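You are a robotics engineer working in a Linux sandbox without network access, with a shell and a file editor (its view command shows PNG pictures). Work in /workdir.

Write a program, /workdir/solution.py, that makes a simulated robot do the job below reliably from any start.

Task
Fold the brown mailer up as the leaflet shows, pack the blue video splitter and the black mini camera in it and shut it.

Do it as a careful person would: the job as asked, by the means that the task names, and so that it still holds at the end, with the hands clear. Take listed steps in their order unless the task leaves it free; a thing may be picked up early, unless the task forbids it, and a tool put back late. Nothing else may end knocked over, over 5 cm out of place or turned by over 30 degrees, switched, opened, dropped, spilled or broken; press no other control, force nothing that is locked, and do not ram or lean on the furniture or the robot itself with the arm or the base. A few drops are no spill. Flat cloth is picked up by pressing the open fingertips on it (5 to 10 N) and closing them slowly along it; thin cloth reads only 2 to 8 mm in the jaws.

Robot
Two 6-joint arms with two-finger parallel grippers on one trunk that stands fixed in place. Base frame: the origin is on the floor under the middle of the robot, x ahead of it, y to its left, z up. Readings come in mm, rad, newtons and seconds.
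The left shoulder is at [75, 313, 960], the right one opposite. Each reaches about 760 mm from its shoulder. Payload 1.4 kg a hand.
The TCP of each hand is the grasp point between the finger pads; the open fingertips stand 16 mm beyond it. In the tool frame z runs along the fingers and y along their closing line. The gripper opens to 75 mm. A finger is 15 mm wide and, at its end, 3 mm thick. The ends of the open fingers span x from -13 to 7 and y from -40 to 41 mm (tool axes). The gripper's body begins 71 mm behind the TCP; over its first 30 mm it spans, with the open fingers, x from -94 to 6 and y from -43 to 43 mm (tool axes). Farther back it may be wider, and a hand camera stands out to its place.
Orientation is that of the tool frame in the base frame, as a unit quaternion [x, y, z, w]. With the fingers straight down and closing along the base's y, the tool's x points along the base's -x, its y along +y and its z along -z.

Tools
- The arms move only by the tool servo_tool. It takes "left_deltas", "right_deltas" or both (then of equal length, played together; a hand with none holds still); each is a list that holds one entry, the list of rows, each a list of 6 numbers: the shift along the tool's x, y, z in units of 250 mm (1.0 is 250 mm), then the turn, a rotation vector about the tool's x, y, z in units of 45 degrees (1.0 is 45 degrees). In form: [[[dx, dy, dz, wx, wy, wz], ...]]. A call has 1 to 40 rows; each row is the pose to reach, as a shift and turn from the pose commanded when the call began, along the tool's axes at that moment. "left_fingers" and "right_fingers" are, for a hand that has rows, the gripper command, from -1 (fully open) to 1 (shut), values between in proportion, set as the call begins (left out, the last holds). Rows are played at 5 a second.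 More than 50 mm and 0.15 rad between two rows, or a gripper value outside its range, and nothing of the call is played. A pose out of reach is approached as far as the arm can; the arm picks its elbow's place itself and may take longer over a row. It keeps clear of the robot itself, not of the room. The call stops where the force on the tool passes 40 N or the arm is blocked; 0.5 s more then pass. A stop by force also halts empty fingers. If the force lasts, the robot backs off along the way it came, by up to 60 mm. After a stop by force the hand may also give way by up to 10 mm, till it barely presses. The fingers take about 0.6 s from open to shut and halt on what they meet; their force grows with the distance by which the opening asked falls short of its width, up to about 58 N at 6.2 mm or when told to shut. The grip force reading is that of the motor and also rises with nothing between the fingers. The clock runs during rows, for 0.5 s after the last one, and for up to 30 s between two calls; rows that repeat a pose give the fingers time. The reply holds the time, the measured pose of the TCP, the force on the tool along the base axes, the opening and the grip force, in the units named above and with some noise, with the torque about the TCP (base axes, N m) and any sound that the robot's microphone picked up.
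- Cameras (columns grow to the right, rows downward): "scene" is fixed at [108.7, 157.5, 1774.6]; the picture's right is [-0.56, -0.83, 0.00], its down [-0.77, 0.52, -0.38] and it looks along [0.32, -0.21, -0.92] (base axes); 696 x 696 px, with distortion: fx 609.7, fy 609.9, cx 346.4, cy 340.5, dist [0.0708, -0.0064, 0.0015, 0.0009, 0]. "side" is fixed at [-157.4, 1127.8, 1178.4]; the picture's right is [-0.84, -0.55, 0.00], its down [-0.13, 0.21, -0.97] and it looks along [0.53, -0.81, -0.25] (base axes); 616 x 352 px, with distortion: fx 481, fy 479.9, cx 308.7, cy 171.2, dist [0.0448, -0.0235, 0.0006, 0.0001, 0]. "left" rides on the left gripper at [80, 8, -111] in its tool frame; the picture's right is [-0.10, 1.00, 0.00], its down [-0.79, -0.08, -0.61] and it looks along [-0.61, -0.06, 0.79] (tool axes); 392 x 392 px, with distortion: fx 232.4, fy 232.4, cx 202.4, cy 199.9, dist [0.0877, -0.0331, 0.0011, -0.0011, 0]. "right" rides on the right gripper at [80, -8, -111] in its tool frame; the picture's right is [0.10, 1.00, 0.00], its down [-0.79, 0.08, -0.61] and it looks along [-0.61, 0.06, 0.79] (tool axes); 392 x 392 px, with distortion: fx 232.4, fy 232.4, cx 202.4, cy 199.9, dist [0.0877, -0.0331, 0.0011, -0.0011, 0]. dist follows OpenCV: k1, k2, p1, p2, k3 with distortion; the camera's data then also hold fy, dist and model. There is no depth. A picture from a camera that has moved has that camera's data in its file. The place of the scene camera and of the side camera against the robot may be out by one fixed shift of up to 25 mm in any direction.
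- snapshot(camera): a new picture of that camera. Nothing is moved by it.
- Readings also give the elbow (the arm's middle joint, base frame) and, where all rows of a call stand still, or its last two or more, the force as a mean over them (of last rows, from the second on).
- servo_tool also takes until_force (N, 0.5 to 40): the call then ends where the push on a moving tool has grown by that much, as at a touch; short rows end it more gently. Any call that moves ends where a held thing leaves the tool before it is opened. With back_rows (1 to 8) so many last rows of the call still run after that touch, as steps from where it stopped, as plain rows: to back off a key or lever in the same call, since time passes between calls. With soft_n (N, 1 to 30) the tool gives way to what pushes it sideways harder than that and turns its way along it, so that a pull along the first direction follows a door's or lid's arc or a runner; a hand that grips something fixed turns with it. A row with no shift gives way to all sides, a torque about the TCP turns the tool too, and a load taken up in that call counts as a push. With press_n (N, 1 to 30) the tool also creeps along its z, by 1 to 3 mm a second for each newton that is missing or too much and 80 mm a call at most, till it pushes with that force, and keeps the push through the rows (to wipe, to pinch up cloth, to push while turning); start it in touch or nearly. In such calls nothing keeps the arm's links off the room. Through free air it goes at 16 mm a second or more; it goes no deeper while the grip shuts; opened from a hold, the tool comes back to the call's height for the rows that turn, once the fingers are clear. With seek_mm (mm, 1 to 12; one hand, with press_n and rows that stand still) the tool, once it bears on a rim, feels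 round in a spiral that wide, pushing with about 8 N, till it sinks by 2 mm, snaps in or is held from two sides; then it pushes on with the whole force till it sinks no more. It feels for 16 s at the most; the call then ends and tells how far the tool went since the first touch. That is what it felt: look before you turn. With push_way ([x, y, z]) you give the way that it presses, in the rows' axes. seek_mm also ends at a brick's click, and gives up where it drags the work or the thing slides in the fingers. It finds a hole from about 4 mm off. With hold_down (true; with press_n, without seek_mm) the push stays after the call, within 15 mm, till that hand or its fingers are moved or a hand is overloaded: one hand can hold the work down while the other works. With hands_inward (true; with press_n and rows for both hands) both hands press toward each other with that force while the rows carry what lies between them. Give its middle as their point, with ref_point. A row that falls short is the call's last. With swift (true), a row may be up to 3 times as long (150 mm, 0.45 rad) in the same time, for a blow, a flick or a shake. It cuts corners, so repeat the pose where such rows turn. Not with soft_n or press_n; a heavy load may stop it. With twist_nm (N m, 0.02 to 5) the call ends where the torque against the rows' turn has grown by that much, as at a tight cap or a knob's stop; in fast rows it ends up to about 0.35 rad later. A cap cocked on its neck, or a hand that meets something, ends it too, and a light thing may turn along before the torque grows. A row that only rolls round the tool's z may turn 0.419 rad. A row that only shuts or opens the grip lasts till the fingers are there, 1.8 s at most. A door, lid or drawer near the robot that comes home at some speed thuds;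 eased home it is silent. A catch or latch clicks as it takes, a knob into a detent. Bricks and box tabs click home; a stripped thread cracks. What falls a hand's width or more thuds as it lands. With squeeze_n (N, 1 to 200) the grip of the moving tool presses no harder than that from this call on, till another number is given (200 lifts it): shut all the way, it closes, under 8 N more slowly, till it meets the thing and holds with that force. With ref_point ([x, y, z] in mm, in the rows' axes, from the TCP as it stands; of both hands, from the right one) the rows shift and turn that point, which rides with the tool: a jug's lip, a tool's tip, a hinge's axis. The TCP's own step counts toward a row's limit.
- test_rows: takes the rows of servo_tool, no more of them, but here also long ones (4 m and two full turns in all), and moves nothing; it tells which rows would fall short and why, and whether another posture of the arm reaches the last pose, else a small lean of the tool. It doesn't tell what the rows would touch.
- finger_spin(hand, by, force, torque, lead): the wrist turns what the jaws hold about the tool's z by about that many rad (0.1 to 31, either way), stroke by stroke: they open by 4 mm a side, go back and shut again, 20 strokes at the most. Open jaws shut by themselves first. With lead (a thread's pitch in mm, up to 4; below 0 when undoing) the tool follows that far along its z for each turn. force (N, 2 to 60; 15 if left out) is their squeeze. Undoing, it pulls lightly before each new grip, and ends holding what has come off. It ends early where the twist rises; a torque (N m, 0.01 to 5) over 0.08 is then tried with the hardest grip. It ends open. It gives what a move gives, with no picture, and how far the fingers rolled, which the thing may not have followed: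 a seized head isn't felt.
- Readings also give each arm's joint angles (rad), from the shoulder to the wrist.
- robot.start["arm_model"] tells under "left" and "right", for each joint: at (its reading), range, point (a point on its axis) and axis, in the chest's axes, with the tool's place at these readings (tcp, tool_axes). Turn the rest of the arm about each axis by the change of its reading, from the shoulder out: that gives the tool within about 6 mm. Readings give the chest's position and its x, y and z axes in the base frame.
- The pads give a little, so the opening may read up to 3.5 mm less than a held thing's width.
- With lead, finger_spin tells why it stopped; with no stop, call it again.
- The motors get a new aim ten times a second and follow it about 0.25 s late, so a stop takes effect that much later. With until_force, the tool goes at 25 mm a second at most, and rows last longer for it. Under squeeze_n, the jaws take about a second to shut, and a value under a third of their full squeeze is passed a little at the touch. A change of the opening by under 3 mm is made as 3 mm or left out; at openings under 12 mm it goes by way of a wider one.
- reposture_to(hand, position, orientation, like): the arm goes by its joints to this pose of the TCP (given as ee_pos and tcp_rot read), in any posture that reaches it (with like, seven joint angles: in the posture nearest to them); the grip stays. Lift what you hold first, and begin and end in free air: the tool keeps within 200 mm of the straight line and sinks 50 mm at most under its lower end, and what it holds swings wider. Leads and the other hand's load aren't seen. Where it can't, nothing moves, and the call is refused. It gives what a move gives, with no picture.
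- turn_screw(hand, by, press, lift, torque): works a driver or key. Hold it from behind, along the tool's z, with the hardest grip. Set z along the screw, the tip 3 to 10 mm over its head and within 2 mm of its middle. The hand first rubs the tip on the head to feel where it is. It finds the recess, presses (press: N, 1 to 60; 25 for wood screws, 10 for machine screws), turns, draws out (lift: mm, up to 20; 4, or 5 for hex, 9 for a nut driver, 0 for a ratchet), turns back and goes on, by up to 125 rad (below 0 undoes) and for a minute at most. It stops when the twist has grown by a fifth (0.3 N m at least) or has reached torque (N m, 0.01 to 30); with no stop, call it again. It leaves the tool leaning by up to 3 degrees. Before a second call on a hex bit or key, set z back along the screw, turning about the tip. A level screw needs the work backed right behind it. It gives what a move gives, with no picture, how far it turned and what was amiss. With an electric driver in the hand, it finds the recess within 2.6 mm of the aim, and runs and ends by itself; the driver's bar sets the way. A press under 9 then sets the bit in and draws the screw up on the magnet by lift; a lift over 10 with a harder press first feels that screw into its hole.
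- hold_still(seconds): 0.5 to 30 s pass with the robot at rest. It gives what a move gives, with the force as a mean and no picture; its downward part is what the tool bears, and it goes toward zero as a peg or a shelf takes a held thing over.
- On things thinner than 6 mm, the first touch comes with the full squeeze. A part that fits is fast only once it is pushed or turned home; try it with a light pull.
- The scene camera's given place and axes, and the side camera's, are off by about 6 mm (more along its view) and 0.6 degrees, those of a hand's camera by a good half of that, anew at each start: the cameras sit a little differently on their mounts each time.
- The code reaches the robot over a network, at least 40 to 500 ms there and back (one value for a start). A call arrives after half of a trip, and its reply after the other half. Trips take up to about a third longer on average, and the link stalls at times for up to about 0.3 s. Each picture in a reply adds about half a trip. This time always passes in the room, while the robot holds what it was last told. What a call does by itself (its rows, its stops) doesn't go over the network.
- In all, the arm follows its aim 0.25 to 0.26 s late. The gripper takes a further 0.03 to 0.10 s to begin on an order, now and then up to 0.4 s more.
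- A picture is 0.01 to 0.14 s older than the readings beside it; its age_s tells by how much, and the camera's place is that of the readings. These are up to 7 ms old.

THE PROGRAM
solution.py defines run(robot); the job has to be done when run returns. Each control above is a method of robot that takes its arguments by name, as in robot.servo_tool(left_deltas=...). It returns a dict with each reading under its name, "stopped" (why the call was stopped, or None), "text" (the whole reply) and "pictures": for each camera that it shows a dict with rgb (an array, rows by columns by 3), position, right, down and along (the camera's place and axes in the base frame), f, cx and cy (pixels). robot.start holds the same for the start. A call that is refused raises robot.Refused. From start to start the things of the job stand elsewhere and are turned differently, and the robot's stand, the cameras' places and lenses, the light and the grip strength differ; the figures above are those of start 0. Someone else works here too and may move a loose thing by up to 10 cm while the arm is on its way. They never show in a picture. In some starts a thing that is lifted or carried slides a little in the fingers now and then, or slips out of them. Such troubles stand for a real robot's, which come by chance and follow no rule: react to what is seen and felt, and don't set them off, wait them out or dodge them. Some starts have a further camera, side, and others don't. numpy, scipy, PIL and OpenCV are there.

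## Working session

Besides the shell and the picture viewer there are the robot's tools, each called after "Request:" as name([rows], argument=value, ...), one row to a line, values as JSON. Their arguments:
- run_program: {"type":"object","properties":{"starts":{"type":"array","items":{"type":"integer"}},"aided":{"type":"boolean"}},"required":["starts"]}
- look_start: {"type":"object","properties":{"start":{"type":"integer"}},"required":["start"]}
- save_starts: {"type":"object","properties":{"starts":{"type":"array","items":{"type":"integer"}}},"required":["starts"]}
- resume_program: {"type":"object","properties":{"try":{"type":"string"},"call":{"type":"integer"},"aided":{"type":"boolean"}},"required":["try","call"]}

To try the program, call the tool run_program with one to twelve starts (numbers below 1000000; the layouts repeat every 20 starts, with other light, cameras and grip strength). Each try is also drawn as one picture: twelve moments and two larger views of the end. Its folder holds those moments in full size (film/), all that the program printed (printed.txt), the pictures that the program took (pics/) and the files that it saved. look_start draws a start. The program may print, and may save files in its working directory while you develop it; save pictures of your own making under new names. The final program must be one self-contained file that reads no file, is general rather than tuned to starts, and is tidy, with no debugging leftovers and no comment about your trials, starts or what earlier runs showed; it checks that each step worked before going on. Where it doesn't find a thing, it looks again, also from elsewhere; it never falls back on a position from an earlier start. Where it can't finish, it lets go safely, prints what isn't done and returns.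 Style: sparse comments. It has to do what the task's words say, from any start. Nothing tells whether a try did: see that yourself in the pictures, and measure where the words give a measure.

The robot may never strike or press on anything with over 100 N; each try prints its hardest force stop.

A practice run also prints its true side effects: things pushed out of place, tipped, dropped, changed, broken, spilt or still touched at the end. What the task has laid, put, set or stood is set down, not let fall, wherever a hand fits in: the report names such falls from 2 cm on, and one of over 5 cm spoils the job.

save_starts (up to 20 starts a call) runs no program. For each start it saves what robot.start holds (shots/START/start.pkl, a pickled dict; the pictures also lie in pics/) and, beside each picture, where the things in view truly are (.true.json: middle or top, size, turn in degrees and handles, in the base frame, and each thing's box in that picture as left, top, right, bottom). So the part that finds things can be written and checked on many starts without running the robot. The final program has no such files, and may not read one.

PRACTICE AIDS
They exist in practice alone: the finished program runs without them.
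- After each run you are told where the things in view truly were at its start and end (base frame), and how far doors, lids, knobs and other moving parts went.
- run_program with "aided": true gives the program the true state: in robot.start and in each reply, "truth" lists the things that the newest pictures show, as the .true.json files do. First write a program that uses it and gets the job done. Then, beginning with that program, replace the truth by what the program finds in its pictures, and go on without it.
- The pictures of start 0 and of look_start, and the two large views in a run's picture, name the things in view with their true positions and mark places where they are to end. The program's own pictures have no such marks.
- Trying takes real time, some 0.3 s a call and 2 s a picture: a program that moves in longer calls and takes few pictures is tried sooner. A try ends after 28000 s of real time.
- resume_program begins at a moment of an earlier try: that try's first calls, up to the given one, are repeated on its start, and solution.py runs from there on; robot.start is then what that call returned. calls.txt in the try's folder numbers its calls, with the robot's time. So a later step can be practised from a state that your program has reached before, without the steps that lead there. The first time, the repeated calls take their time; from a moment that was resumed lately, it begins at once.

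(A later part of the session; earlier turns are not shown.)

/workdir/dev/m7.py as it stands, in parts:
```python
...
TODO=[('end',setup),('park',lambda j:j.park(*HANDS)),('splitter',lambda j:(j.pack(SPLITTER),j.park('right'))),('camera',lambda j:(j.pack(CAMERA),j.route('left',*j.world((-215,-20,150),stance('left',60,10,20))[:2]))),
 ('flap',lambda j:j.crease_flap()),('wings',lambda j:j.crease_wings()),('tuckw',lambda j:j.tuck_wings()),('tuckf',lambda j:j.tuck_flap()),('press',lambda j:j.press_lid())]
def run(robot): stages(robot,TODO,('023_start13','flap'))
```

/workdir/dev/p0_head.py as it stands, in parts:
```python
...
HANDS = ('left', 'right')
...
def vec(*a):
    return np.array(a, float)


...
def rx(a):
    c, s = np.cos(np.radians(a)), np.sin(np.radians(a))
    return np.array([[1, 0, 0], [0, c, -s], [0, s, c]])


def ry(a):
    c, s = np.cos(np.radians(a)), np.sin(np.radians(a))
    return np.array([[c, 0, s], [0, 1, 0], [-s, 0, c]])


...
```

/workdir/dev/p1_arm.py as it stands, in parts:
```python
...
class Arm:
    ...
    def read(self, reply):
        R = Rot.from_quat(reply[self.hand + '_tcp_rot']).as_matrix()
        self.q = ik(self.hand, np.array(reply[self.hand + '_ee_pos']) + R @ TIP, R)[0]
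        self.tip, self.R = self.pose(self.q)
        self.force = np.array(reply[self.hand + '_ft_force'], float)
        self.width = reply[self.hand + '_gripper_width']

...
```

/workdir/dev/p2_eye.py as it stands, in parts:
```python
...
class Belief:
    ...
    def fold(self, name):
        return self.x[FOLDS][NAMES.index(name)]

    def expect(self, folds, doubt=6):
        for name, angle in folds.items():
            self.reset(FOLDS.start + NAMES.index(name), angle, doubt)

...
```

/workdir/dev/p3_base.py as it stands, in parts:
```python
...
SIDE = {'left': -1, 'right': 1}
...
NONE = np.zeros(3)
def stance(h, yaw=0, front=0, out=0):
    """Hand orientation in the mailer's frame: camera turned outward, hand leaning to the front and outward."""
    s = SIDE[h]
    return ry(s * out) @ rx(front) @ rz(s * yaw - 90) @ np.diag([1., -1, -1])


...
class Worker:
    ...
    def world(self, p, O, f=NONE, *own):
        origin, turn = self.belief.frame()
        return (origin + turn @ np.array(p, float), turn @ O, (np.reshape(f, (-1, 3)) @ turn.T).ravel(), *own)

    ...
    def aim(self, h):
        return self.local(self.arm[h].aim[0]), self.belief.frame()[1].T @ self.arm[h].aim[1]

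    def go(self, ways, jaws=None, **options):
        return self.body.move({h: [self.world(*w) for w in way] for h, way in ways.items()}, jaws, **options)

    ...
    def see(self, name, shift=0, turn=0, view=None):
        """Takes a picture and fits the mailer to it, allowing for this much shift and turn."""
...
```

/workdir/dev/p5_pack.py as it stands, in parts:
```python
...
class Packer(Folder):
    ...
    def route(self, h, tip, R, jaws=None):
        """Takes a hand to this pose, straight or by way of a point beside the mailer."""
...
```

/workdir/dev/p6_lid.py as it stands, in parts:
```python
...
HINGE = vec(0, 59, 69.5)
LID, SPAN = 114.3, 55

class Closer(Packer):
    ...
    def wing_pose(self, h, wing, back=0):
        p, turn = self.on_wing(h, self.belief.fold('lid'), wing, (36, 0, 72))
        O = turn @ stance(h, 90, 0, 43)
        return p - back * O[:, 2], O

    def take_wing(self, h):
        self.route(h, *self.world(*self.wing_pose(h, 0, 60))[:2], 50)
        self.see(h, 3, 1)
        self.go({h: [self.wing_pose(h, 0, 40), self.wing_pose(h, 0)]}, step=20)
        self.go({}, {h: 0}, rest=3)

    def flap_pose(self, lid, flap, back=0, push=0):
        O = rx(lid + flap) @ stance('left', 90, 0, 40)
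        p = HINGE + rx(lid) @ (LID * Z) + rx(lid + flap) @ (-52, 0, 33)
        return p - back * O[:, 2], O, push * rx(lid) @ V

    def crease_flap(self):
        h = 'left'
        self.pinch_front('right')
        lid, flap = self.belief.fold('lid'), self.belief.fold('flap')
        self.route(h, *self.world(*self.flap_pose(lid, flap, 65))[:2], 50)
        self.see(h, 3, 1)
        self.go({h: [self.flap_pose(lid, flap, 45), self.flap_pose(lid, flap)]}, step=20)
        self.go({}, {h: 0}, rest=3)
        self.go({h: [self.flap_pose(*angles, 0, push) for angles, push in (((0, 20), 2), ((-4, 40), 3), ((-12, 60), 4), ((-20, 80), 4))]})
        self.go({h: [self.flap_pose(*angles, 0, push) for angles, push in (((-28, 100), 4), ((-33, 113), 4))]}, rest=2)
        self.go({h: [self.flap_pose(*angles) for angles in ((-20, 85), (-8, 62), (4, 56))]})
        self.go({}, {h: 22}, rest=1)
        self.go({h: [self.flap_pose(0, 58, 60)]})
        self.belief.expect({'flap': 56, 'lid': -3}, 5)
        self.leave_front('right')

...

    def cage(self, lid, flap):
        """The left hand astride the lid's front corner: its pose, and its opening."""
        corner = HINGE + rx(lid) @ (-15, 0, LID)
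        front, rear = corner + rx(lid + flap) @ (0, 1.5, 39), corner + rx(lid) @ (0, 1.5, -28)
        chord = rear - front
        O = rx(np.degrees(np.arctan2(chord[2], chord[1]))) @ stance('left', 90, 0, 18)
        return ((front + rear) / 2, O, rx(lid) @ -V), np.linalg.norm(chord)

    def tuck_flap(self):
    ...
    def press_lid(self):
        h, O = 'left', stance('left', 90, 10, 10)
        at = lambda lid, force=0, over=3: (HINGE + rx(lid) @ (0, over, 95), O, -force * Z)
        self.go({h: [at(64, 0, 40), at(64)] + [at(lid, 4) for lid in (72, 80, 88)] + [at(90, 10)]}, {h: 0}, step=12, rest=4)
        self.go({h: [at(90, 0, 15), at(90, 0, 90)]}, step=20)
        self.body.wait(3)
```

View /workdir/v/leaf.png

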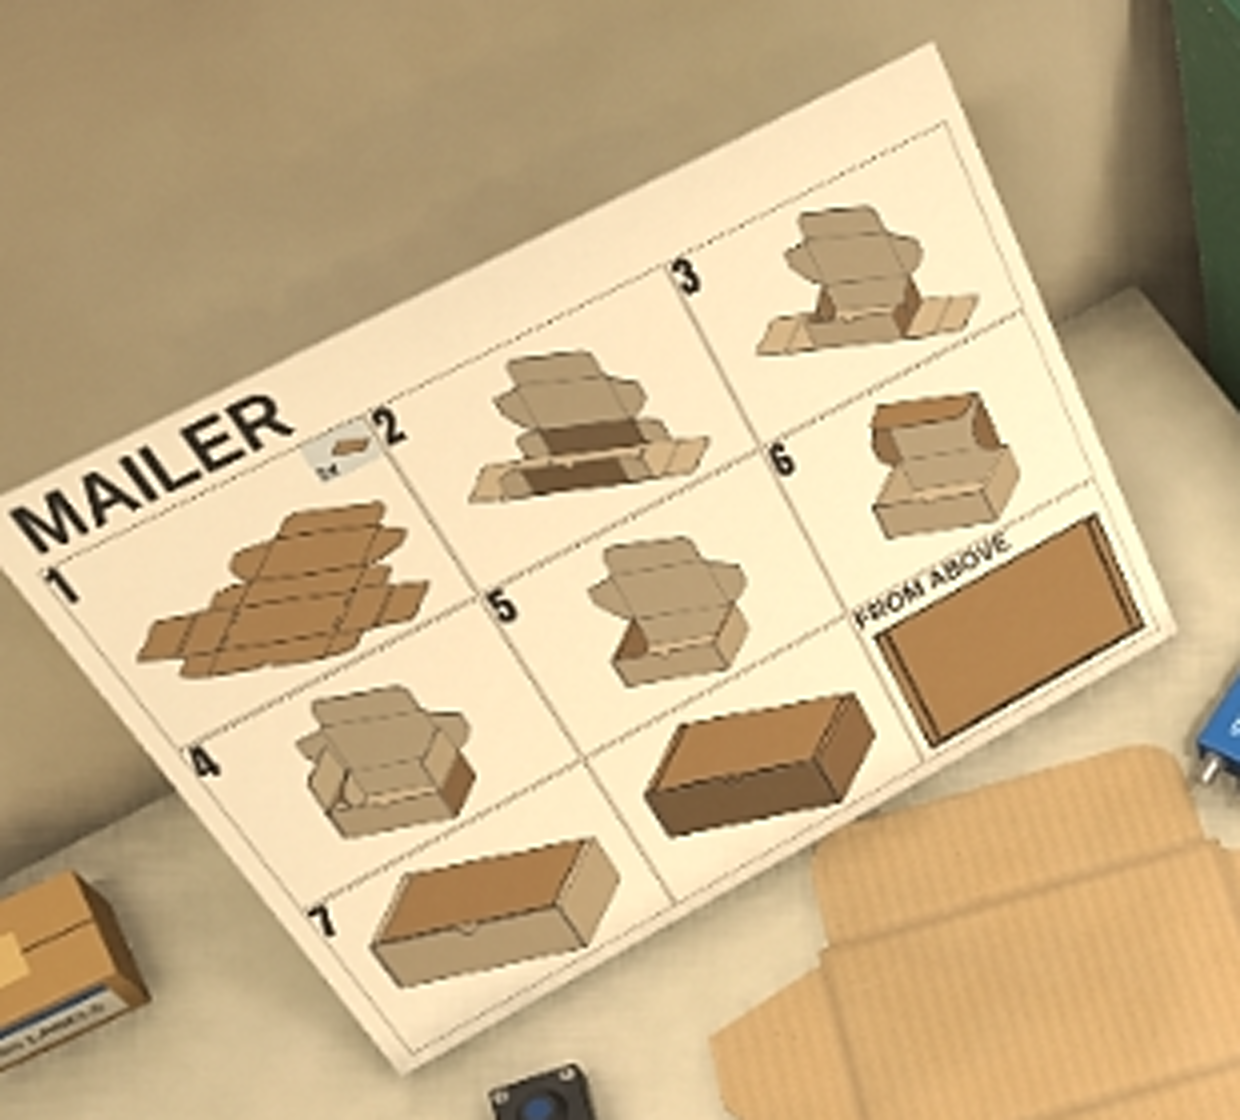

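```bash
cd /workdir/dev; cat p5_pack.py dbg.py dry.py lg.sh; ls ../runs/024_start13 ../runs/024_start13/film ../runs/024_start13/pics | head -120
```

```text
# ---------------------------------------------------------------- packing

Thing = namedtuple('Thing', 'name hand size berth')
SPLITTER = Thing('the video splitter', 'right', (83, 44, 20), 26)
CAMERA = Thing('the mini camera', 'left', (40, 40, 16), -61)
CUBE = np.array(np.meshgrid(*[(-.5, .5)] * 3)).reshape(3, -1).T


def blobs(view, seeds):
    """Each seed grown to where its colour is halfway to that of its surroundings: hull, colour, and its contrast."""
    square = lambda n: np.ones((n, n), np.uint8)
    seeds = cv2.morphologyEx(cv2.morphologyEx(seeds.astype(np.uint8), cv2.MORPH_CLOSE, square(3)), cv2.MORPH_OPEN, square(3))
    count, label, stats, _ = cv2.connectedComponentsWithStats(seeds)
    for k in range(1, count):
        if 60 < stats[k, 4] < 20000:
            seed = (label == k).astype(np.uint8)
            near = cv2.dilate(seed, square(9))
            colour, around = np.median(view.rgb[seed > 0], 0), np.median(view.rgb[cv2.dilate(near, square(7)) > near], 0)
            share = (view.rgb - around) @ (colour - around) / (np.sum((colour - around) ** 2) + 1)
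            grown = cv2.morphologyEx((share > .5).astype(np.uint8) * near, cv2.MORPH_OPEN, square(3)) | seed
            contour = max(cv2.findContours(grown, cv2.RETR_EXTERNAL, cv2.CHAIN_APPROX_NONE)[0], key=cv2.contourArea)
            hull = cv2.convexHull(contour).astype(np.float32)
            if cv2.contourArea(contour) > .6 * cv2.contourArea(hull):
                yield hull + .6 * np.sign(hull - hull.mean(0)), colour, around.mean() / (colour.mean() + 1)


def find(view, eye, axes, thing, floor=TABLE):
    """Place and turn of the blob that fits the thing's outline best, or None."""
    size, z = np.array(thing.size), floor + thing.size[2] / 2
    top = view.rgb.max(2)
    if thing is SPLITTER:
        seeds = [view.warm < level for level in (-.55, -.3, -.05)]
    else:
        seeds = [(top < level * np.percentile(top, 85)) & (view.warm < .5) for level in (.25, .4, .56)]
    outline = lambda x: cv2.convexHull(view.project(CUBE * size @ rz(x[2]).T + (x[0], x[1], z), eye, axes).astype(np.float32))
    best = (.65, None)
    for hull, colour, contrast in (blob for seed in seeds for blob in blobs(view, seed)):
        area, moments = cv2.contourArea(hull), cv2.moments(hull)
        x, y, _ = view.ground(vec(moments['m10'], moments['m01']) / moments['m00'], z, eye, axes)
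        if not (200 < x < 780 and abs(y) < 520 and .45 < area / cv2.contourArea(outline((x, y, 0))) < 1.7):
            continue
        blue = colour[2] > 1.3 * colour[0] + 4
        if blue != (thing is SPLITTER) or not blue and contrast < 1.6:
            continue

        def misfit(pose):
            shape = outline(pose)
            both = cv2.intersectConvexConvex(shape, hull)[0]
            return 1 - both / (area + cv2.contourArea(shape) - both)
        guess = min((vec(x, y, a) for a in range(0, 180, 10)), key=misfit)
        fit = minimize(misfit, guess, method='Nelder-Mead',
                       options={'initial_simplex': guess + np.eye(4, 3) * 4, 'xatol': .2, 'fatol': .002})
        best = max(best, (1 - fit.fun, fit.x), key=lambda b: b[0])
    find.score = best[0]
    return best[1]


def grasp(azimuth, pitch=0, roll=0):
    """Hand orientation with its camera toward this azimuth, leaning that way by pitch and sideways by roll."""
    return rz(azimuth + 180) @ rx(roll) @ ry(-pitch) @ DOWN


HAND = vec((7, 40, -25, 3), (7, -40, -25, 3), (-42, 44, -45, 3), (-42, -44, -45, 3), (0, 44, -95, 8), (0, -44, -95, 8),
           (-88, 44, -95, 8), (-88, -44, -95, 8), (50, 0, -135, 12), (97, 0, -135, 22))
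OPEN_BOX = vec(((-110, -61, 0), (110, 61, 72)), ((-158, 52, 70), (158, 68, 185)), ((-95, 52, 185), (95, 68, 247)))


def distance(points, boxes):
    return np.linalg.norm(np.maximum(0, np.maximum(boxes[:, :1] - points, points - boxes[:, 1:])), axis=2).min(0)


class Packer(Folder):
    folded = False

    def room(self, h, tip, R):
        """Least distance of the arm from the furniture and the mailer, or its shortfall in reach, in mm."""
        q = ik(h, tip, R)[0]
        (_, _, elbow, knuckle, wrist, _), axes = fk(h, q)[2:]
        points = np.r_[tip + HAND[:, :3] @ R.T, [wrist, wrist + 62 * SIGN[h] * axes[4]], np.linspace(knuckle, elbow, 6)]
        solid = vec(((-300, -900, 0), (163, 900, 855)), ((330, -2000, 0), (900, self.edge - 30, 955)), ((0, -900, 0), (900, 900, 725)))
        gap = distance(points, solid)
        if self.folded:
            gap = np.minimum(gap, distance(self.local(points), OPEN_BOX))
        q = q - self.arm[h].offset
        return min((gap - np.r_[HAND[:, 3], 35, 38, [42] * 6]).min(), 200 * np.r_[q - LOW, HIGH - q].min(), 100 * (q[2] - .55))

    def route(self, h, tip, R, jaws=None):
        """Takes a hand to this pose, straight or by way of a point beside the mailer."""
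        start, s = self.arm[h].aim[:2], SIDE[h]

        def least(way):
            legs = zip([start] + way, way)
            return min(self.room(h, a[0] + (b[0] - a[0]) * k, a[1] @ ex(rv(a[1].T @ b[1]) * k))
                       for a, b in legs for k in np.linspace(.125, 1, 8))
        ways = [[(tip, R)]] + [[self.world((u * s, v, z), stance(h, yaw, 10))[:2], (tip, R)]
                               for z in (125, 270) for u, v in ((235, -10), (245, 60), (200, -30)) for yaw in (40, 0, 80)]
        enough = min(self.room(h, tip, R) - 3, 12)
        way = next((way for way in ways if least(way) > enough), None) or max(ways, key=least)
        return self.body.move({h: [(*pose, NONE) for pose in way]}, jaws and {h: jaws}, rest=1)

    def park(self, *hands):
        for h in hands:
            self.rise(h, z=125)
            self.route(h, vec(240, 290 * SIGN[h], 990), DOWN, 75)

    def spot(self, name, thing, floor=TABLE):
        view = View(self.body.look(name))
        q = self.arm[name].q if name in HANDS else None
        return find(view, *self.belief.camera(view, name, q, self.belief.x), thing, floor)

    def locate(self, thing):
        h = thing.hand
        place = self.spot('scene', thing)
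        if place is None:
            self.park(*HANDS)
            place = self.spot('scene', thing)
        for u, v, front in ((220, 60, 35), (220, -10, 0), (110, -10, 0)):
            if place is None:
                self.route(h, *self.world((u * SIDE[h], v, 270), stance(h, 0, front))[:2], 75)
                place = self.spot(h, thing)
        if place is None:
            raise Failed(thing.name + ' was not found')
        return place

    def grip_pose(self, place, R, jaws):
        z = 1.5 + jaws / 2 * abs(R[2, 1]) + 7 * abs(R[2, 0])
        return vec(place[0], place[1], TABLE + z) + (7 * R[:, 2] + 3 * R[:, 0]) * (1, 1, 0)

    def choose_grip(self, thing, place):
        """The most upright grasp that has room: azimuth, pitch and roll."""
        h, options = thing.hand, []
        for azimuth in place[2] + np.arange(0, 360, 180 if thing is SPLITTER else 90):
            for pitch in range(5, 41, 5):
                for roll in (0, 6, -6, 12, -12, 18, -18) if thing is SPLITTER else (0,):
                    R = grasp(azimuth, pitch, roll)
                    tip = self.grip_pose(place, R, 62)
                    room = min(self.room(h, tip - back * R[:, 2], R) for back in (0, 65))
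                    options.append((pitch + 2.5 * abs(roll) + 4 * max(16 - room, 0), (azimuth, pitch, roll)))
        return min(options)[1]

    def holds(self, h):
        return 10 < self.arm[h].width < 56

    def pick(self, thing, place):
        """Takes the thing and returns the grasp's pitch, or None."""
        h = thing.hand
        for _ in range(4):
            azimuth, pitch, roll = self.choose_grip(thing, place)
            R, jaws = grasp(azimuth, pitch, roll), 64 if roll else 75
            self.route(h, self.grip_pose(place, R, jaws) - 65 * R[:, 2], R, jaws)
            seen = self.spot(h, thing)
            if seen is None:
                return None
            turn, place, off = (seen[2] - azimuth + 45) % 90 - 45, seen, np.linalg.norm((seen - place)[:2])
            if off < 25 and abs(turn) < 12:
                break
        R = grasp(azimuth + turn, pitch, roll)
        tip = self.grip_pose(place, R, jaws)
        self.body.move({h: [(tip - 35 * R[:, 2], R, NONE, 15), (tip - 6 * R[:, 2], R, NONE, 10), (tip, R, -Z, 4)]}, rest=2)
        self.go({}, {h: 0}, rest=3)
        self.held = self.arm[h].R.T @ (vec(place[0], place[1], TABLE) - self.arm[h].tip) * (1, 0, 1)
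        self.body.move({h: [(tip + 8 * Z - 12 * R[:, 2], R, NONE, 10), (tip - 65 * R[:, 2], R, NONE)]}, step=25)
        return pitch if self.holds(h) else None

    def put(self, h, foot, O):
        """Sets the held thing down with its foot at this place of the mailer's frame; False if it was lost on the way."""
        tip = foot - O @ self.held + 22 * abs(O[2, 1]) * Z
        above = lambda z: (tip + z * (Z - 1.3 * abs(O[2, 1]) * V), O)
        self.route(h, *self.world(*above(104))[:2])
        if self.holds(h) and foot[2]:
            self.see(h, 3, 1)
            self.go({h: [above(96)]})
        if self.holds(h):
            self.go({h: [above(16), (*above(2), NONE, 6), (tip, O, -3 * Z)]}, step=16, rest=2)
        placed = self.holds(h)
        if placed:
            self.go({h: [above(3)]}, {h: self.arm[h].width + 11}, rest=3)
        self.go({h: [(*above(max(30, self.aim(h)[0][2] - tip[2])), NONE, 12), above(115)]}, step=25, rest=1)
        return placed

    def pack(self, thing):
        h, s = thing.hand, SIDE[thing.hand]
        place = None
        for _ in range(7):
            place = self.locate(thing) if place is None else place
            pitch, place = self.pick(thing, place), None
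            if pitch is None:
                self.park(h)
            elif pitch > 20:
                if self.put(h, vec(215 * s, 0, 0), stance(h, 25) @ ry(-pitch)):
                    place = np.r_[self.world((215 * s, 0, 0), DOWN)[0][:2], self.belief.x[2] + 90 + 25 * s]
            elif self.put(h, vec(thing.berth, 18, CARD), rx(22) @ stance(h, 90, 0, pitch)):
                self.spot(h, thing, TABLE + CARD)
                return
        raise Failed(thing.name + ' is not packed')
import os,time,pickle,sys
np.set_printoptions(precision=0, suppress=True, linewidth=200)
def log(*a):
    with open('log.txt','a') as f: print(*a,file=f)
def startno():
    import re
    return int(re.search(r'start(\d+)',os.getcwd()).group(1))
def variant(): return startno()//20
REC=[]; T0=time.time(); JOB=[]; CALLS=[0]
def things(r):
    t=r.get('truth',[]); return t['things'] if isinstance(t,dict) else t
def angles(r):
    return ' '.join(sorted(f"{''.join(w[0] for w in t['name'].split()[2:])}={t['now']:.0f}" for t in things(r) if 'mailer' in t['name'] and 'now' in t and (abs(t['now'])>2.5 or t['name'].endswith(' lid'))))+' '+' '.join(f"@{t['centre'][0]:.0f},{t['centre'][1]:.0f},{t['yaw']:.0f}"+(f" tilt {t['tilt']}" if t.get('tilt') else '') for t in things(r) if t['name']=='brown mailer')
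def v3(a): return ','.join('%.0f'%x for x in a)
class Spy:
    def __init__(s,r): s.r=r; s.start=r.start; s.Refused=r.Refused
    def __getattr__(s,n):
        f=getattr(s.r,n)
        def g(**k):
            r=f(**k); CALLS[0]+=1
            REC.append(dict(n=CALLS[0],call=n,args={a:b for a,b in k.items() if 'deltas' not in a},r={a:b for a,b in r.items() if a!='pictures'},wall=time.time()-T0,
                 frame=JOB[0].belief.frame() if JOB else None,belief=(JOB[0].belief.x.copy(),JOB[0].belief.P.copy(),dict(JOB[0].belief.mount)) if JOB and n=='snapshot' else None))
            if r.get('text'):
                extra=[l for l in r['text'].split('\n') if l and not l.startswith(('left_','right_','chest','time_s','left joints','right joints','stops so far','picture'))]
                if extra and n!='snapshot': log('   TEXT',[e[:150] for e in extra])
            return r
        return g
def where():
    f=sys._getframe(2)
    while f.f_code.co_name in('go','move','_m','wait','_w','<lambda>','<dictcomp>'): f=f.f_back
    return f.f_code.co_name[:10]+':'+str(f.f_lineno-f.f_code.co_firstlineno)
def line(b,hands):
    J=JOB[0]; o=[]
    for h in hands:
        A=b.arm[h]; T=J.belief.frame()[1]; o.append(f"{h[0].upper()} {v3(J.tip(h))} e{v3(T.T@(A.tip-A.aim[0]))} F{v3(T.T@A.force)} w{A.width:.0f}/{b.reply[h+'_grasp_force']:.0f}")
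    return f"#{CALLS[0]} {b.reply['time_s']:.0f}s "+' | '.join(o)+' '+angles(b.reply)
_move=Body.move
def _m(self,ways,jaws=None,**k):
    ok=_move(self,ways,jaws,**k)
    log(where(),line(self,[h for h in HANDS if h in ways or h in (jaws or {})]))
    return ok
Body.move=_m
_wait=Body.wait
def _w(self,s):
    _wait(self,s); log('wait',line(self,[]))
Body.wait=_w
def mark(job,name):
    st=dict(calls=CALLS[0],job={k:v for k,v in job.__dict__.items() if k not in('body','arm','last','belief','staged')},belief=dict(job.belief.__dict__),arms={h:dict(a.__dict__) for h,a in job.arm.items()})
    pickle.dump(st,open(f'state_{name}.pkl','wb')); pickle.dump(REC,open('log.pkl','wb'))
    log('==',name,'call',CALLS[0],'wall %.0f'%(time.time()-T0))
def restore(job,path):
    st=pickle.load(open(path,'rb')); CALLS[0]=st['calls']; job.__dict__.update(st['job']); job.belief.__dict__.update(st['belief'])
    for h,a in st['arms'].items(): job.arm[h].__dict__.update(a)
def short(n): return ''.join(w[0] for w in n.split())
TRUE={'front wall':'front','back wall':'back','tuck flap':'flap','lid':'lid'}
for _h in HANDS: TRUE.update({_h+' front ear':_h+' front ear',_h+' back ear':_h+' back ear',_h+' lid wing':_h+' wing',_h+' outer wall':_h+' outer',_h+' wall top':_h+' top',_h+' inner wall':_h+' inner'})
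def true_folds(r): return {TRUE[t['name'][13:]]:t['now'] for t in things(r) if t['name'][13:] in TRUE and 'mailer' in t['name'] and 'now' in t}
KNOWN={}
def ang(j,key): return true_folds(j.body.reply).get(key,float('nan'))
CHEAT=[False]
_see=Worker.see
def _s(self,name,*a,**k):
    if 'dry' in os.getcwd(): return True
    if CHEAT[0]: self.belief.expect(true_folds(self.body.reply),1.5)
    x0=self.belief.x.copy(); ok=_see(self,name,*a,**k); view,name,q,fit=self.last; x=self.belief.x
    log('  see',name,'OK' if ok else 'BAD',len(fit[2]),len(fit[3]),'pose %.1f,%.1f,%.1f'%tuple(x[:3]),'moved %.1f,%.1f,%.1f'%tuple((x-x0)[:3]),' '.join('%s=%.0f'%(short(n),f) for n,f in zip(NAMES,x[FOLDS]) if abs(f)>2.5))
    im=np.clip(view.rgb,0,255).astype(np.uint8); e=view.edges(fit[0][FOLDS],*self.belief.relative(view,name,q,fit[0])); F=set(fit[2]); O=set(fit[3])
    for i,p in zip(e.number,e.pixels): cv2.circle(im,tuple(np.round(p).astype(int)),1,(0,255,0) if i in F else (255,0,0) if i in O else (0,0,255),-1)
    cv2.imwrite(f'fit{CALLS[0]:03d}_{name}.png',im[...,::-1])
    return ok
Worker.see=_s
_meas=Worker.measure
def _me(self,name,panel,*a):
    if 'dry' in os.getcwd(): self.lead=9; return self.belief.fold(panel)
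    c=CHEAT[0]; CHEAT[0]=False; r=_meas(self,name,panel,*a); CHEAT[0]=c; t=ang(self,panel)
    log('  MEASURE',name,panel,'%.0f true %.0f lead %.1f'%(r,t,self.lead))
    if c and t==t: self.belief.expect({panel:t},1.5); return t
    return r
Worker.measure=_me
def stages(robot,todo,resume=None):
    job=Job(Spy(robot)); JOB.append(job); names=[n for n,f in todo]; k=0
    if resume and 'dry' not in os.getcwd():
        restore(job,f'/workdir/runs/{resume[0]}/state_{resume[1]}.pkl'); k=names.index(resume[1])
    try:
        for n,f in todo[k:]:
            mark(job,n); f(job)
    except Failed as e: log('FAILED',e)
    finally: mark(job,'end')
import sys,os,pickle,numpy as np,json,copy
sys.path.insert(0,'/workdir/dev')
from lib import load,truth
src=open('/workdir/solution.py').read(); G={}
exec(src,G); Rot=G['Rot']; ik=G['ik']; fk=G['fk']
PART=['fing','body','cam','wrist','fore','rail']; RAD=np.array([12,45,28,66,45,22.]); SS=np.linspace(0,1,9)[:,None]
def segs(h,p,R):
    pts=fk(h,ik(h,p+R[:,2]*16,R)[0])[2]; T=lambda *a:p+R@np.array(a,float)
    return np.array([a+(b-a)*SS for a,b in[(T(0,0,8),T(-35,0,-70)),(T(-44,0,-110),T(-44,0,-166)),(T(85,0,-111),T(30,0,-115)),(pts[4],pts[3]),(pts[3],pts[2]),(T(-30,50,-88),T(-30,-50,-88))]])
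def gap(l,r):
    d=np.linalg.norm(segs('left',*l)[:,:,None,None]-segs('right',*r)[None,None],axis=-1).min((1,3))-RAD[:,None]-RAD
    i,j=np.unravel_index(d.argmin(),d.shape); return d.min(),PART[i],PART[j]
def _see(self,name,*a,**k):
    if name=='scene' and not hasattr(self,'seen'):
        m=[t for t in self.body.robot.start['truth'] if t['name']=='brown mailer'][0]; self.belief.x[:3]=(*m['centre'][:2],m['yaw']); self.seen=1
    return True
G['Worker'].see=_see; G['Belief'].gauge=lambda *a:True
class Fake:
    Refused=Exception
    def __init__(s,i):
        s.start=load(i%20); s.tr=list(truth(i%20).values()); s.start['truth']=s.tr; s.n=0; s.t=0
        s.P={h:(np.array(s.start[h+'_ee_pos']),Rot.from_quat(s.start[h+'_tcp_rot']).as_matrix()) for h in('left','right')}
    def rep(s):
        r=dict(s.start); r["text"]=""; r["stopped"]=None; r['time_s']=round(s.t,1)
        J=G['JOB'][0]
        for h,a in J.arm.items(): p,R=fk(h,a.q_aim)[:2]; r[h+'_ee_pos']=list(p-R[:,2]*16); r[h+'_tcp_rot']=list(Rot.from_matrix(R).as_quat())
        return r
    def servo_tool(s,**k):
        s.n+=1; f=sys._getframe(1)
        while f.f_code.co_name in('g','move','_m','go','<lambda>'): f=f.f_back
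        tag=f.f_code.co_name+':'+str(f.f_lineno-f.f_code.co_firstlineno)
        seq={h:[s.P[h]] for h in s.P}
        for h in('left','right'):
            if h+'_deltas' in k:
                p0,R0=s.P[h]; worst=(9,None); plat=999
                for i,row in enumerate(k[h+'_deltas'][0]):
                    p=p0+R0@np.array(row[:3])*250; R=R0@Rot.from_rotvec(np.array(row[3:])*np.pi/4).as_matrix()
                    q,m=ik(h,p+R[:,2]*16,R)
                    if m<worst[0]: worst=(m,i,np.round(q,2),np.round(p))
                    s.P[h]=(p,R); seq[h].append((p,R))
                    pts=p+np.array([(100,0,-100),(100,0,-130),(6,43,-71),(6,-43,-71),(-94,43,-71),(-94,-43,-71),(6,43,-101),(6,-43,-101)])@R.T
                    plat=min(plat,np.hypot(np.maximum(pts[:,0]-163,0),np.maximum(pts[:,2]-855,0)).min())
                if worst[0]<.03: print('  ',tag,h,'margin %.2f'%worst[0],'row',*map(lambda a:np.round(a,2).tolist(),worst[1:]))
                if plat<15: print('  ',tag,h,'platform %.0f'%plat)
                n=len(k[h+'_deltas'][0])
        g=min((gap(seq['left'][min(i,len(seq['left'])-1)],seq['right'][min(i,len(seq['right'])-1)])+(i,) for i in range(1,n+1)))
        if g[0]<8: print('  ',tag,'arms %.0f'%g[0],*g[1:],'of',n)
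        s.t+=n*.2+.8
        return s.rep()
    def snapshot(s,camera): return s.rep()|{'pictures':{camera:s.start['pictures'][camera]}}
    def hold_still(s,seconds): s.t+=seconds; return s.rep()
for i in map(int,sys.argv[1:]):
    d=f'/tmp/dry_start{i}'; os.makedirs(d,exist_ok=True); os.chdir(d); open('log.txt','w'); G['JOB'].clear()
    f=Fake(i); G['run'](f); print('start',i,'time',round(f.t),'calls',f.n)
#!/bin/sh
# lg.sh run [from-regex]
cd /workdir/runs/$1*; sed -n "/${2:-.}/,\$p" log.txt | sed -E 's/ (lbe|lfe|liw|low|lwt|rbe|rfe|riw|row|rwt|bw|fw|lo|lt|li|ro|rt|ri|b)=(8[789]|9[0123])//g; s/; the commanded pose is now the measured one//' | cut -c1-190
../runs/024_start13:
calls.txt
film
film.png
fit192_right.png
fit197_left.png
fit209_left.png
fit213_right.png
fit230_left.png
log.pkl
log.txt
pics
printed.txt
solution.py
state_end.pkl
state_flap.pkl
state_press.pkl
state_tuckf.pkl
state_tuckw.pkl
state_wings.pkl

../runs/024_start13/film:
00_320s.png
01_338s.png
02_356s.png
03_375s.png
04_396s.png
05_418s.png
06_418s.png
07_441s.png
08_465s.png
09_490s.png
10_517s.png
11_533s.png

../runs/024_start13/pics:
236_right.json
236_right.png
241_left.json
241_left.png
254_left.json
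254_left.png
258_right.json
258_right.png
277_left.json
277_left.png
```

```bash
cd /workdir; sh dev/lg.sh 024 | cut -c1-260 | head -90
```

```text
== flap call 190 wall 149
pinch_fron:3 #191 423s R 72,-62,82 e0,-2,-1 F0,-1,1 w50/0 l=-0 @381,-12,-87
  see right OK 122 138 pose 365.5,-13.5,-87.2 moved -5.0,1.4,-0.5 f=89
pinch_fron:5 #193 425s R 73,-60,41 e1,-1,-1 F1,1,2 w50/0 l=-0 @381,-12,-87
pinch_fron:6 #194 427s R 74,-60,40 e2,-0,-2 F1,0,2 w2/59 l=-0 @380,-12,-87
pinch_fron:7 #195 428s R 75,-62,38 e3,-2,-3 F-0,2,10 w2/59 l=-0 @380,-12,-87
route:12 #196 431s L -95,58,266 e-1,-2,-1 F-1,-3,-2 w50/0 l=-0 @380,-12,-87
  see left OK 33 56 pose 361.8,-18.9,-84.1 moved -3.7,-5.4,3.1 f=89
crease_fla:6 #198 434s L -52,57,216 e-0,-3,-1 F1,2,1 w50/0 l=-0 @380,-12,-87
crease_fla:7 #199 436s L -52,59,215 e-0,-0,-2 F-3,-0,2 w2/59 l=2 @379,-11,-87
   TEXT ['the right forearm leant on something, up to 4 N']
crease_fla:8 #200 439s L -55,73,196 e-3,3,3 F-4,-2,4 w2/59 bw=85 l=-10 tf=75 @377,-10,-86
crease_fla:9 #201 441s L -57,92,177 e-5,3,6 F-3,-4,4 w2/59 bw=84 l=-20 tf=108 @378,-11,-86
   TEXT ['the right forearm leant on something, up to 11 N']
crease_fla:10 #202 443s L -64,32,201 e-12,10,1 F2,7,-0 w2/59 l=-3 tf=64 @370,-5,-83
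   TEXT ['the right forearm leant on something, up to 8 N']
crease_fla:11 #203 445s L -55,24,204 e-3,2,4 F2,1,-1 w22/0 l=-3 tf=64 @371,-5,-83
crease_fla:12 #204 446s L -90,-10,229 e0,-2,4 F1,2,-0 w22/0 l=-3 tf=64 @372,-6,-84
leave_fron:2 #205 448s R 64,-61,39 e0,-2,-2 F-2,1,3 w2/59 l=-3 tf=64 @374,-6,-85
leave_fron:3 #206 449s R 64,-60,40 e0,-0,-2 F-1,0,1 w45/0 l=-4 tf=64 @374,-6,-85
leave_fron:4 #207 451s R 64,-61,113 e1,-2,2 F0,-2,-1 w45/0 l=-4 tf=56 @374,-6,-85
== wings call 207 wall 231
route:12 #208 454s L -175,64,185 e-1,-1,-1 F0,-4,-1 w50/0 l=-4 tf=56 @374,-6,-85
  see left OK 170 171 pose 361.5,-10.6,-84.3 moved -0.3,8.3,-0.1 f=89 l=-5 f=56
take_wing:3 #210 456s L -133,63,140 e0,-2,-1 F-2,-2,1 w50/0 l=-4 @374,-6,-85
take_wing:4 #211 458s L -133,63,140 e0,-2,-2 F-1,-1,1 w2/59 l=-4 @374,-6,-85
route:12 #212 463s R 175,67,184 e1,-1,-1 F-1,-2,-1 w50/0 l=-4 tf=53 @374,-6,-85
  see right OK 221 248 pose 360.7,-9.2,-84.8 moved -0.8,1.4,-0.5 f=89 l=-4 f=55
take_wing:3 #214 465s R 132,64,140 e-1,-0,-2 F1,4,1 w50/0 l=-4 tf=53 @374,-6,-85
take_wing:4 #215 467s R 132,63,138 e-1,-1,-4 F0,-0,2 w2/59 l=-4 tf=53 @374,-7,-84
crease_win:4 #216 471s L -122,37,144 e1,-2,0 F0,3,-0 w2/59 | R 122,36,141 e-1,-3,-3 F-0,3,-1 w2/59 l=-5 llw=44 rlw=45 tf=53 @372,-7,-84
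crease_win:4 #217 473s L -107,28,145 e-1,-1,1 F-12,0,1 w3/59 | R 108,27,141 e2,-3,-3 F11,-2,-2 w3/59 l=-7 llw=71 rlw=71 tf=52 @369,-8,-85
crease_win:4 #218 476s L -123,41,143 e1,-1,-0 F-1,-3,-2 w2/59 | R 125,40,140 e0,-2,-3 F0,-3,-2 w2/59 l=-6 llw=40 rlw=41 tf=53 @371,-8,-84
crease_win:5 #219 477s L -124,41,143 e1,-0,-0 F-1,-3,-1 w18/0 | R 125,40,140 e1,-1,-3 F0,-2,-1 w18/0 l=-6 llw=36 rlw=35 tf=53 @371,-8,-84
crease_win:6 #220 479s L -151,25,179 e-1,-1,1 F1,0,-1 w18/0 | R 149,25,178 e-0,-1,1 F-0,2,-0 w18/0 l=-6 llw=36 rlw=35 tf=53 @371,-8,-84
== tuckw call 220 wall 275
tuck_wings:4 #221 483s L -121,74,216 e-0,-1,-1 F0,-5,-1 w55/0 l=-6 llw=36 rlw=35 tf=53 @371,-8,-84
tuck_wings:4 #222 487s R 121,74,218 e0,-1,0 F-1,-0,-0 w55/0 l=-6 llw=36 rlw=35 tf=53 @371,-8,-84
tuck_wings:5 #223 490s L -85,47,159 e7,-3,2 F0,3,0 w55/0 | R 83,46,158 e-9,-5,0 F-0,3,1 w55/0 l=-1 llw=36 rlw=38 tf=53 @339,-7,-84
tuck_wings:7 #224 491s L -63,54,162 e13,4,5 F-1,-3,-0 w55/0 | R 63,52,161 e-13,3,3 F1,-3,-0 w55/0 l=-3 llw=36 rlw=35 tf=53 @335,-8,-85
tuck_wings:9 #225 493s L -70,17,145 e5,-4,1 F0,3,1 w55/0 | R 69,16,144 e-7,-4,-1 F-1,3,-0 w55/0 l=6 llw=35 rlw=35 tf=53 @315,-10,-85
tuck_wings:9 #226 495s L -72,2,134 e4,0,3 F2,1,2 w55/0 | R 72,0,131 e-3,-1,-0 F-2,2,-0 w55/0 l=5 llw=35 rlw=35 tf=53 @300,-12,-84
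tuck_wings:9 #227 497s L -73,-11,112 e3,5,4 F-1,1,2 w55/0 | R 74,-11,110 e-2,5,2 F-1,3,-1 w55/0 l=8 llw=35 rlw=35 tf=53 @293,-14,-84
tuck_wings:11 #228 499s L -132,-10,187 e-1,-0,2 F1,1,-2 w55/0 | R 130,-9,186 e-1,-0,1 F-1,-0,-3 w55/0 l=2 llw=35 rlw=35 tf=53 @288,-13,-84
== tuckf call 228 wall 301
tuck_flap:3 #229 504s L -18,-35,200 e-3,-2,1 F-3,-3,-1 w66/0 | R 229,-40,128 e-1,-0,-2 F-1,2,-0 w55/0 l=3 llw=35 rlw=35 tf=62 @289,-15,-84
  see left BAD 49 168 pose 360.7,-9.2,-84.8 moved 0.0,0.0,0.0 f=89 l=3 f=62 lw=35 rw=35
tuck_flap:5 #231 508s L -18,-54,136 e-3,-21,2 F-0,-1,4 w66/1 l=8 llw=35 rlw=35 tf=130 @289,-15,-84
tuck_flap:8 #232 509s L -19,-51,123 e-4,-19,-4 F2,1,1 w55/1 l=-1 llw=35 rlw=35 tf=119 @289,-15,-84
tuck_flap:8 #233 511s L -20,-50,115 e-5,-21,-8 F1,1,1 w49/6 l=1 llw=35 rlw=35 tf=130 @283,-14,-86
   TEXT ['stopped in row 3 (left hand): the held thing left the tool']
tuck_flap:8 #234 512s L -22,-44,109 e0,0,0 F2,2,1 w46/3 l=7 llw=35 rlw=35 tf=138 @291,-12,-86
tuck_flap:8 #235 514s L -22,-35,109 e-7,-14,-10 F2,1,0 w40/3 l=10 llw=35 rlw=35 tf=153 @290,-11,-86
tuck_flap:11 #236 516s L -21,-28,110 e-6,0,5 F-1,-1,10 w40/5 l=15 llw=35 rlw=35 tf=162 @290,-11,-86
tuck_flap:11 #237 517s L -18,-26,111 e-3,7,20 F-3,-4,14 w41/9 l=23 llw=34 rlw=33 tf=165 @293,-13,-87
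tuck_flap:12 #238 520s L -18,-27,108 e-3,6,17 F-3,-3,11 w50/7 l=22 llw=32 rlw=32 tf=151 @293,-13,-87
tuck_flap:13 #239 521s L -30,-66,131 e-1,-2,-4 F1,2,-1 w50/6 l=10 llw=32 rlw=32 tf=146 @273,-4,-89 tilt 12
== press call 239 wall 340
press_lid:3 #240 527s L -2,-26,104 e-2,10,31 F-3,-4,23 w10/57 l=16 llw=32 rlw=32 tf=172 @306,-40,-82 tilt 2
press_lid:4 #241 529s L -2,-35,157 e-2,1,-2 F-0,-0,-4 w10/57 l=0 llw=32 rlw=32 tf=172 @306,-39,-83 tilt 10
wait #242 533s  l=0 llw=32 rlw=32 tf=172 @306,-40,-83 tilt 11
== end call 242 wall 367
```

```bash
cd /workdir/dev; python3 - <<'E'
import re
s=open('p6_lid.py').read()
s=s.replace("LID, SPAN = 114.3, 55","LID, SPAN = 114.3, 68")
a=s.index("    def crease_flap"); b=s.index("    def cage")
s=s[:a]+'''    def pinch_side(self, h):
        O = stance(h, 0, 42)
        grip = lambda back: (vec(105 * SIDE[h], -8, 50) - back * O[:, 2], O)
        self.route(h, *self.world(*grip(70))[:2], 45)
        self.see(h, 3, 1)
        self.go({h: [grip(45), grip(0)]}, step=20)
        self.go({}, {h: 0}, rest=3)
        self.go({h: [(*grip(0), -8 * Z)]})

    def leave_side(self, h):
        p, O = self.aim(h)
        self.go({h: [(p, O)]})
        self.go({}, {h: 35}, rest=1)
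        self.go({h: [(p - 70 * O[:, 2], O)]})

    def crease_flap(self):
        h = 'left'
        self.pinch_side('right')
        lid, flap = self.belief.fold('lid'), self.belief.fold('flap')
        self.route(h, *self.world(*self.flap_pose(lid, flap, 65))[:2], 50)
        self.go({h: [self.flap_pose(lid, flap, 45), self.flap_pose(lid, flap)]}, step=20)
        self.go({}, {h: 0}, rest=3)
        self.go({h: [self.flap_pose(*angles, 0, push) for angles, push in (((0, 20), 2), ((-4, 40), 3), ((-12, 60), 4), ((-20, 80), 4))]})
        self.go({h: [self.flap_pose(*angles, 0, push) for angles, push in (((-28, 100), 4), ((-33, 113), 4))]}, rest=2)
        self.go({h: [self.flap_pose(*angles) for angles in ((-20, 85), (-8, 62), (4, 56))]})
        self.go({}, {h: 22}, rest=1)
        self.go({h: [self.flap_pose(0, 58, 60)]})
        self.belief.expect({'flap': 56, 'lid': -3}, 5)
        self.leave_side('right')
        self.see('right', 3, 1)

    def crease_wings(self):
        for h in HANDS:
            self.take_wing(h)
        for angles in ((15, 30, 45, 60), (80, 100), (80, 55)):
            self.go({h: [self.wing_pose(h, w) for w in angles] for h in HANDS}, rest=2)
        self.go({}, {h: 18 for h in HANDS}, rest=1)
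        self.go({h: [self.wing_pose(h, 52, 45)] for h in HANDS})
        self.belief.expect({h + ' wing': 50 for h in HANDS}, 6)

    def astride_wing(self, h, lid, wing, height, behind=0, push=NONE):
        """A hand with one fingertip on the wing's outer face and the other behind the lid."""
        s, O = SIDE[h], stance(h, -43, 12, 12) @ ry(.5 * max(lid, 0))
        across = SPAN * O[:, 1] * np.sign(O[1, 1])
        depth = across[1] - behind - np.interp(lid, (0, 25), (6, 2))
        outer = vec(s * (98.5 + depth / np.tan(np.radians(wing))), -depth, height)
        return HINGE + rx(lid) @ (outer + across / 2 - 7 * O[:, 0]), rx(lid) @ O, rx(lid) @ (vec(*push) * (-s, -1, -1))

    def tuck_wings(self):
        lid = self.belief.fold('lid')
        for h in HANDS:
            p, O, _ = self.astride_wing(h, lid, 36, 86, 9)
            self.go({h: [(p + (25 * SIDE[h], -40, 70), stance(h, 20, 15, 25)), (p + 50 * Z, O)]}, {h: SPAN})
        self.go({h: [self.astride_wing(h, lid, 36, 86, 9)] for h in HANDS}, step=15)
        for rows in (((50, 86, 9), (70, 83, 9, (1.4, 0, .5))), ((85, 80, 8, (2.4, 0, 1)), (100, 77, 7, (3.4, 0, 1.5)))):
            self.go({h: [self.astride_wing(h, lid, *row) for row in rows] for h in HANDS}, step=8, rest=1)
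        for rows in (((lid, 73), (6, 70), (14, 68)), ((22, 68), (30, 69)), ((40, 72), (50, 75))):
            self.go({h: [self.astride_wing(h, a, 100, height, 0, (3.2, 1.2, 2)) for a, height in rows] for h in HANDS}, step=8, rest=1)
        away = {h: self.astride_wing(h, 50, 95, 75) for h in HANDS}
        self.go({h: [(p + (14 * SIDE[h], 6, 14), O), (p + (55 * SIDE[h], 10, 75), O)] for h, (p, O, _) in away.items()}, step=20)
        self.belief.expect({h + ' wing': 90 for h in HANDS}, 3)
        self.belief.expect({'lid': 42}, 6)

'''+s[b:]
open('p6_lid.py','w').write(s)
s=open('m7.py').read()
s=s.replace("('flap',lambda j:j.crease_flap()),('wings',lambda j:j.crease_wings()),","('flap',lambda j:j.crease_wings()),('flap2',lambda j:j.crease_flap()),")
s=s.replace(",('tuckf',lambda j:j.tuck_flap()),('press',lambda j:j.press_lid())]",",('look',lambda j:(j.see('scene',5,2),j.see('left',5,2)))]")
open('m7.py','w').write(s)
E
sh build.sh p4_fold.py p5_pack.py p6_lid.py dbg.py m7.py; timeout 250 python3 dry.py 13 2>&1 | tail -30
```

```text
   grip the video splitter 643,-294,-82 98,15,18 room 17
   grip the mini camera 660,191,100 190,35,0 room 34
   grip the mini camera 395,172,-25 245,5,0 room 24
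   tuck_wings:7 arms 4 cam cam 4 of 5
   tuck_wings:9 arms 7 cam cam 1 of 7
start 13 time 152 calls 66
```

```bash
cd /workdir/dev; sed -i 's/stance(h, -43, 12, 12) @ ry/stance(h, -42, 10, 17) @ ry/' p6_lid.py; sh build.sh p4_fold.py p5_pack.py p6_lid.py dbg.py m7.py; timeout 250 python3 dry.py 13 2>&1 | tail -30
```

```text
   grip the video splitter 643,-294,-82 98,15,18 room 17
   grip the mini camera 660,191,100 190,35,0 room 34
   grip the mini camera 395,172,-25 245,5,0 room 24
start 13 time 152 calls 66
```

Request:
resume_program(try="023_start13", call=190, aided=true)

```text
start 13: the program ran to its end; ended at 502 s after 41 calls; force stops 0; side effects: none; picture: runs/025_start13/film.png
truly, at the start (base frame, mm): brown mailer middle [376.0, 4.0, 741.0], turned -97.0 degrees; blue video splitter middle [643.0, -294.0, 750.0], turned -82.0 degrees; brown mailer inside top [380.0, 3.0, 743.0], turned -97.0 degrees; black mini camera middle [660.0, 191.0, 751.0], turned 100.0 degrees; folded work shorts middle [408.0, 428.0, 764.0], turned -89.0 degrees; folded work shorts middle [402.0, 419.0, 748.0], turned -91.0 degrees; top tool cabinet drawer middle [551.0, -750.0, 872.0], slid to 0.0 (shut 0.0, open 375.0); brown mailer left inner wall middle [403.0, 219.0, 741.0], turned to 0.0 degrees (shut 90.0, open 0.0); second tool cabinet drawer middle [551.0, -750.0, 779.0], slid to 0.0 (shut 0.0, open 375.0); brown mailer right inner wall middle [348.0, -211.0, 741.0], turned to 0.0 degrees (shut 90.0, open 0.0); brown mailer left wall top middle [398.0, 182.0, 741.0], turned to 0.0 degrees (shut 90.0, open 0.0); brown mailer right wall top middle [353.0, -175.0, 741.0], turned to 0.0 degrees (shut 90.0, open 0.0); third tool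 cabinet drawer middle [551.0, -750.0, 685.0], slid to 0.0 (shut 0.0, open 375.0); brown mailer left front ear middle [301.0, 146.0, 741.0], turned to -0.0 degrees (shut 90.0, open 0.0); brown mailer left outer wall middle [394.0, 145.0, 741.0], turned to -0.0 degrees (shut 90.0, open 0.0); brown mailer right outer wall middle [358.0, -137.0, 741.0], turned to -0.0 degrees (shut 90.0, open 0.0)
truly, at the end (base frame, mm): brown mailer middle [364.0, -13.0, 741.0], turned -83.0 degrees; blue video splitter middle [385.0, -36.0, 753.0], turned 97.0 degrees; black mini camera middle [372.0, 48.0, 754.0], turned -84.0 degrees; brown mailer left lid wing middle [365.0, 89.0, 854.0], turned to 80.5 degrees (shut 90.0, open 0.0); brown mailer right lid wing middle [389.0, -112.0, 854.0], turned to 80.0 degrees (shut 90.0, open 0.0); brown mailer left wall top middle [351.0, 92.0, 810.0], turned to 87.7 degrees (shut 90.0, open 0.0); brown mailer right wall top middle [376.0, -117.0, 810.0], turned to 88.8 degrees (shut 90.0, open 0.0); brown mailer tuck flap middle [351.0, -14.0, 925.0], turned to 51.4 degrees (shut 90.0, open 0.0); brown mailer lid middle [400.0, -8.0, 863.0], turned to 20.1 degrees (shut 90.0, open 0.0); brown mailer left outer wall middle [351.0, 95.0, 776.0], turned to 89.6 degrees (shut 90.0, open 0.0); brown mailer right outer wall middle [377.0, -120.0, 776.0], turned to 89.6 degrees (shut 90.0, open 0.0); brown mailer right inner wall middle [376.0, -113.0, 776.0], turned to 90.6 degrees (shut 90.0, open 0.0); brown mailer back wall middle [422.0, -6.0, 776.0], turned to 91.1 degrees (shut 90.0, open 0.0); brown mailer front wall middle [305.0, -20.0, 775.0], turned to 89.5 degrees (shut 90.0, open 0.0); folded work shorts middle [408.0, 428.0,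 764.0], turned -89.0 degrees; folded work shorts middle [402.0, 419.0, 748.0], turned -91.0 degrees
truly, parts that move: top tool cabinet drawer slides from 0 (shut) to 375 (open) mm: 0 at the start, 0 to 0 on the way, 0 at the end; brown mailer left inner wall turns from 90 (shut) to 0 (open) degrees: 0 at the start, 0 to 91.7 on the way, 91.7 at the end; second tool cabinet drawer slides from 0 (shut) to 375 (open) mm: 0 at the start, 0 to 0 on the way, 0 at the end; brown mailer right inner wall turns from 90 (shut) to 0 (open) degrees: 0 at the start, 0 to 90.6 on the way, 90.6 at the end; brown mailer left wall top turns from 90 (shut) to 0 (open) degrees: 0 at the start, 0 to 88.4 on the way, 87.7 at the end; brown mailer right wall top turns from 90 (shut) to 0 (open) degrees: 0 at the start, 0 to 90 on the way, 88.8 at the end; third tool cabinet drawer slides from 0 (shut) to 375 (open) mm: 0 at the start, 0 to 0 on the way, 0 at the end; brown mailer left front ear turns from 90 (shut) to 0 (open) degrees: -0 at the start, -0 to 89.5 on the way, 89.5 at the end
```

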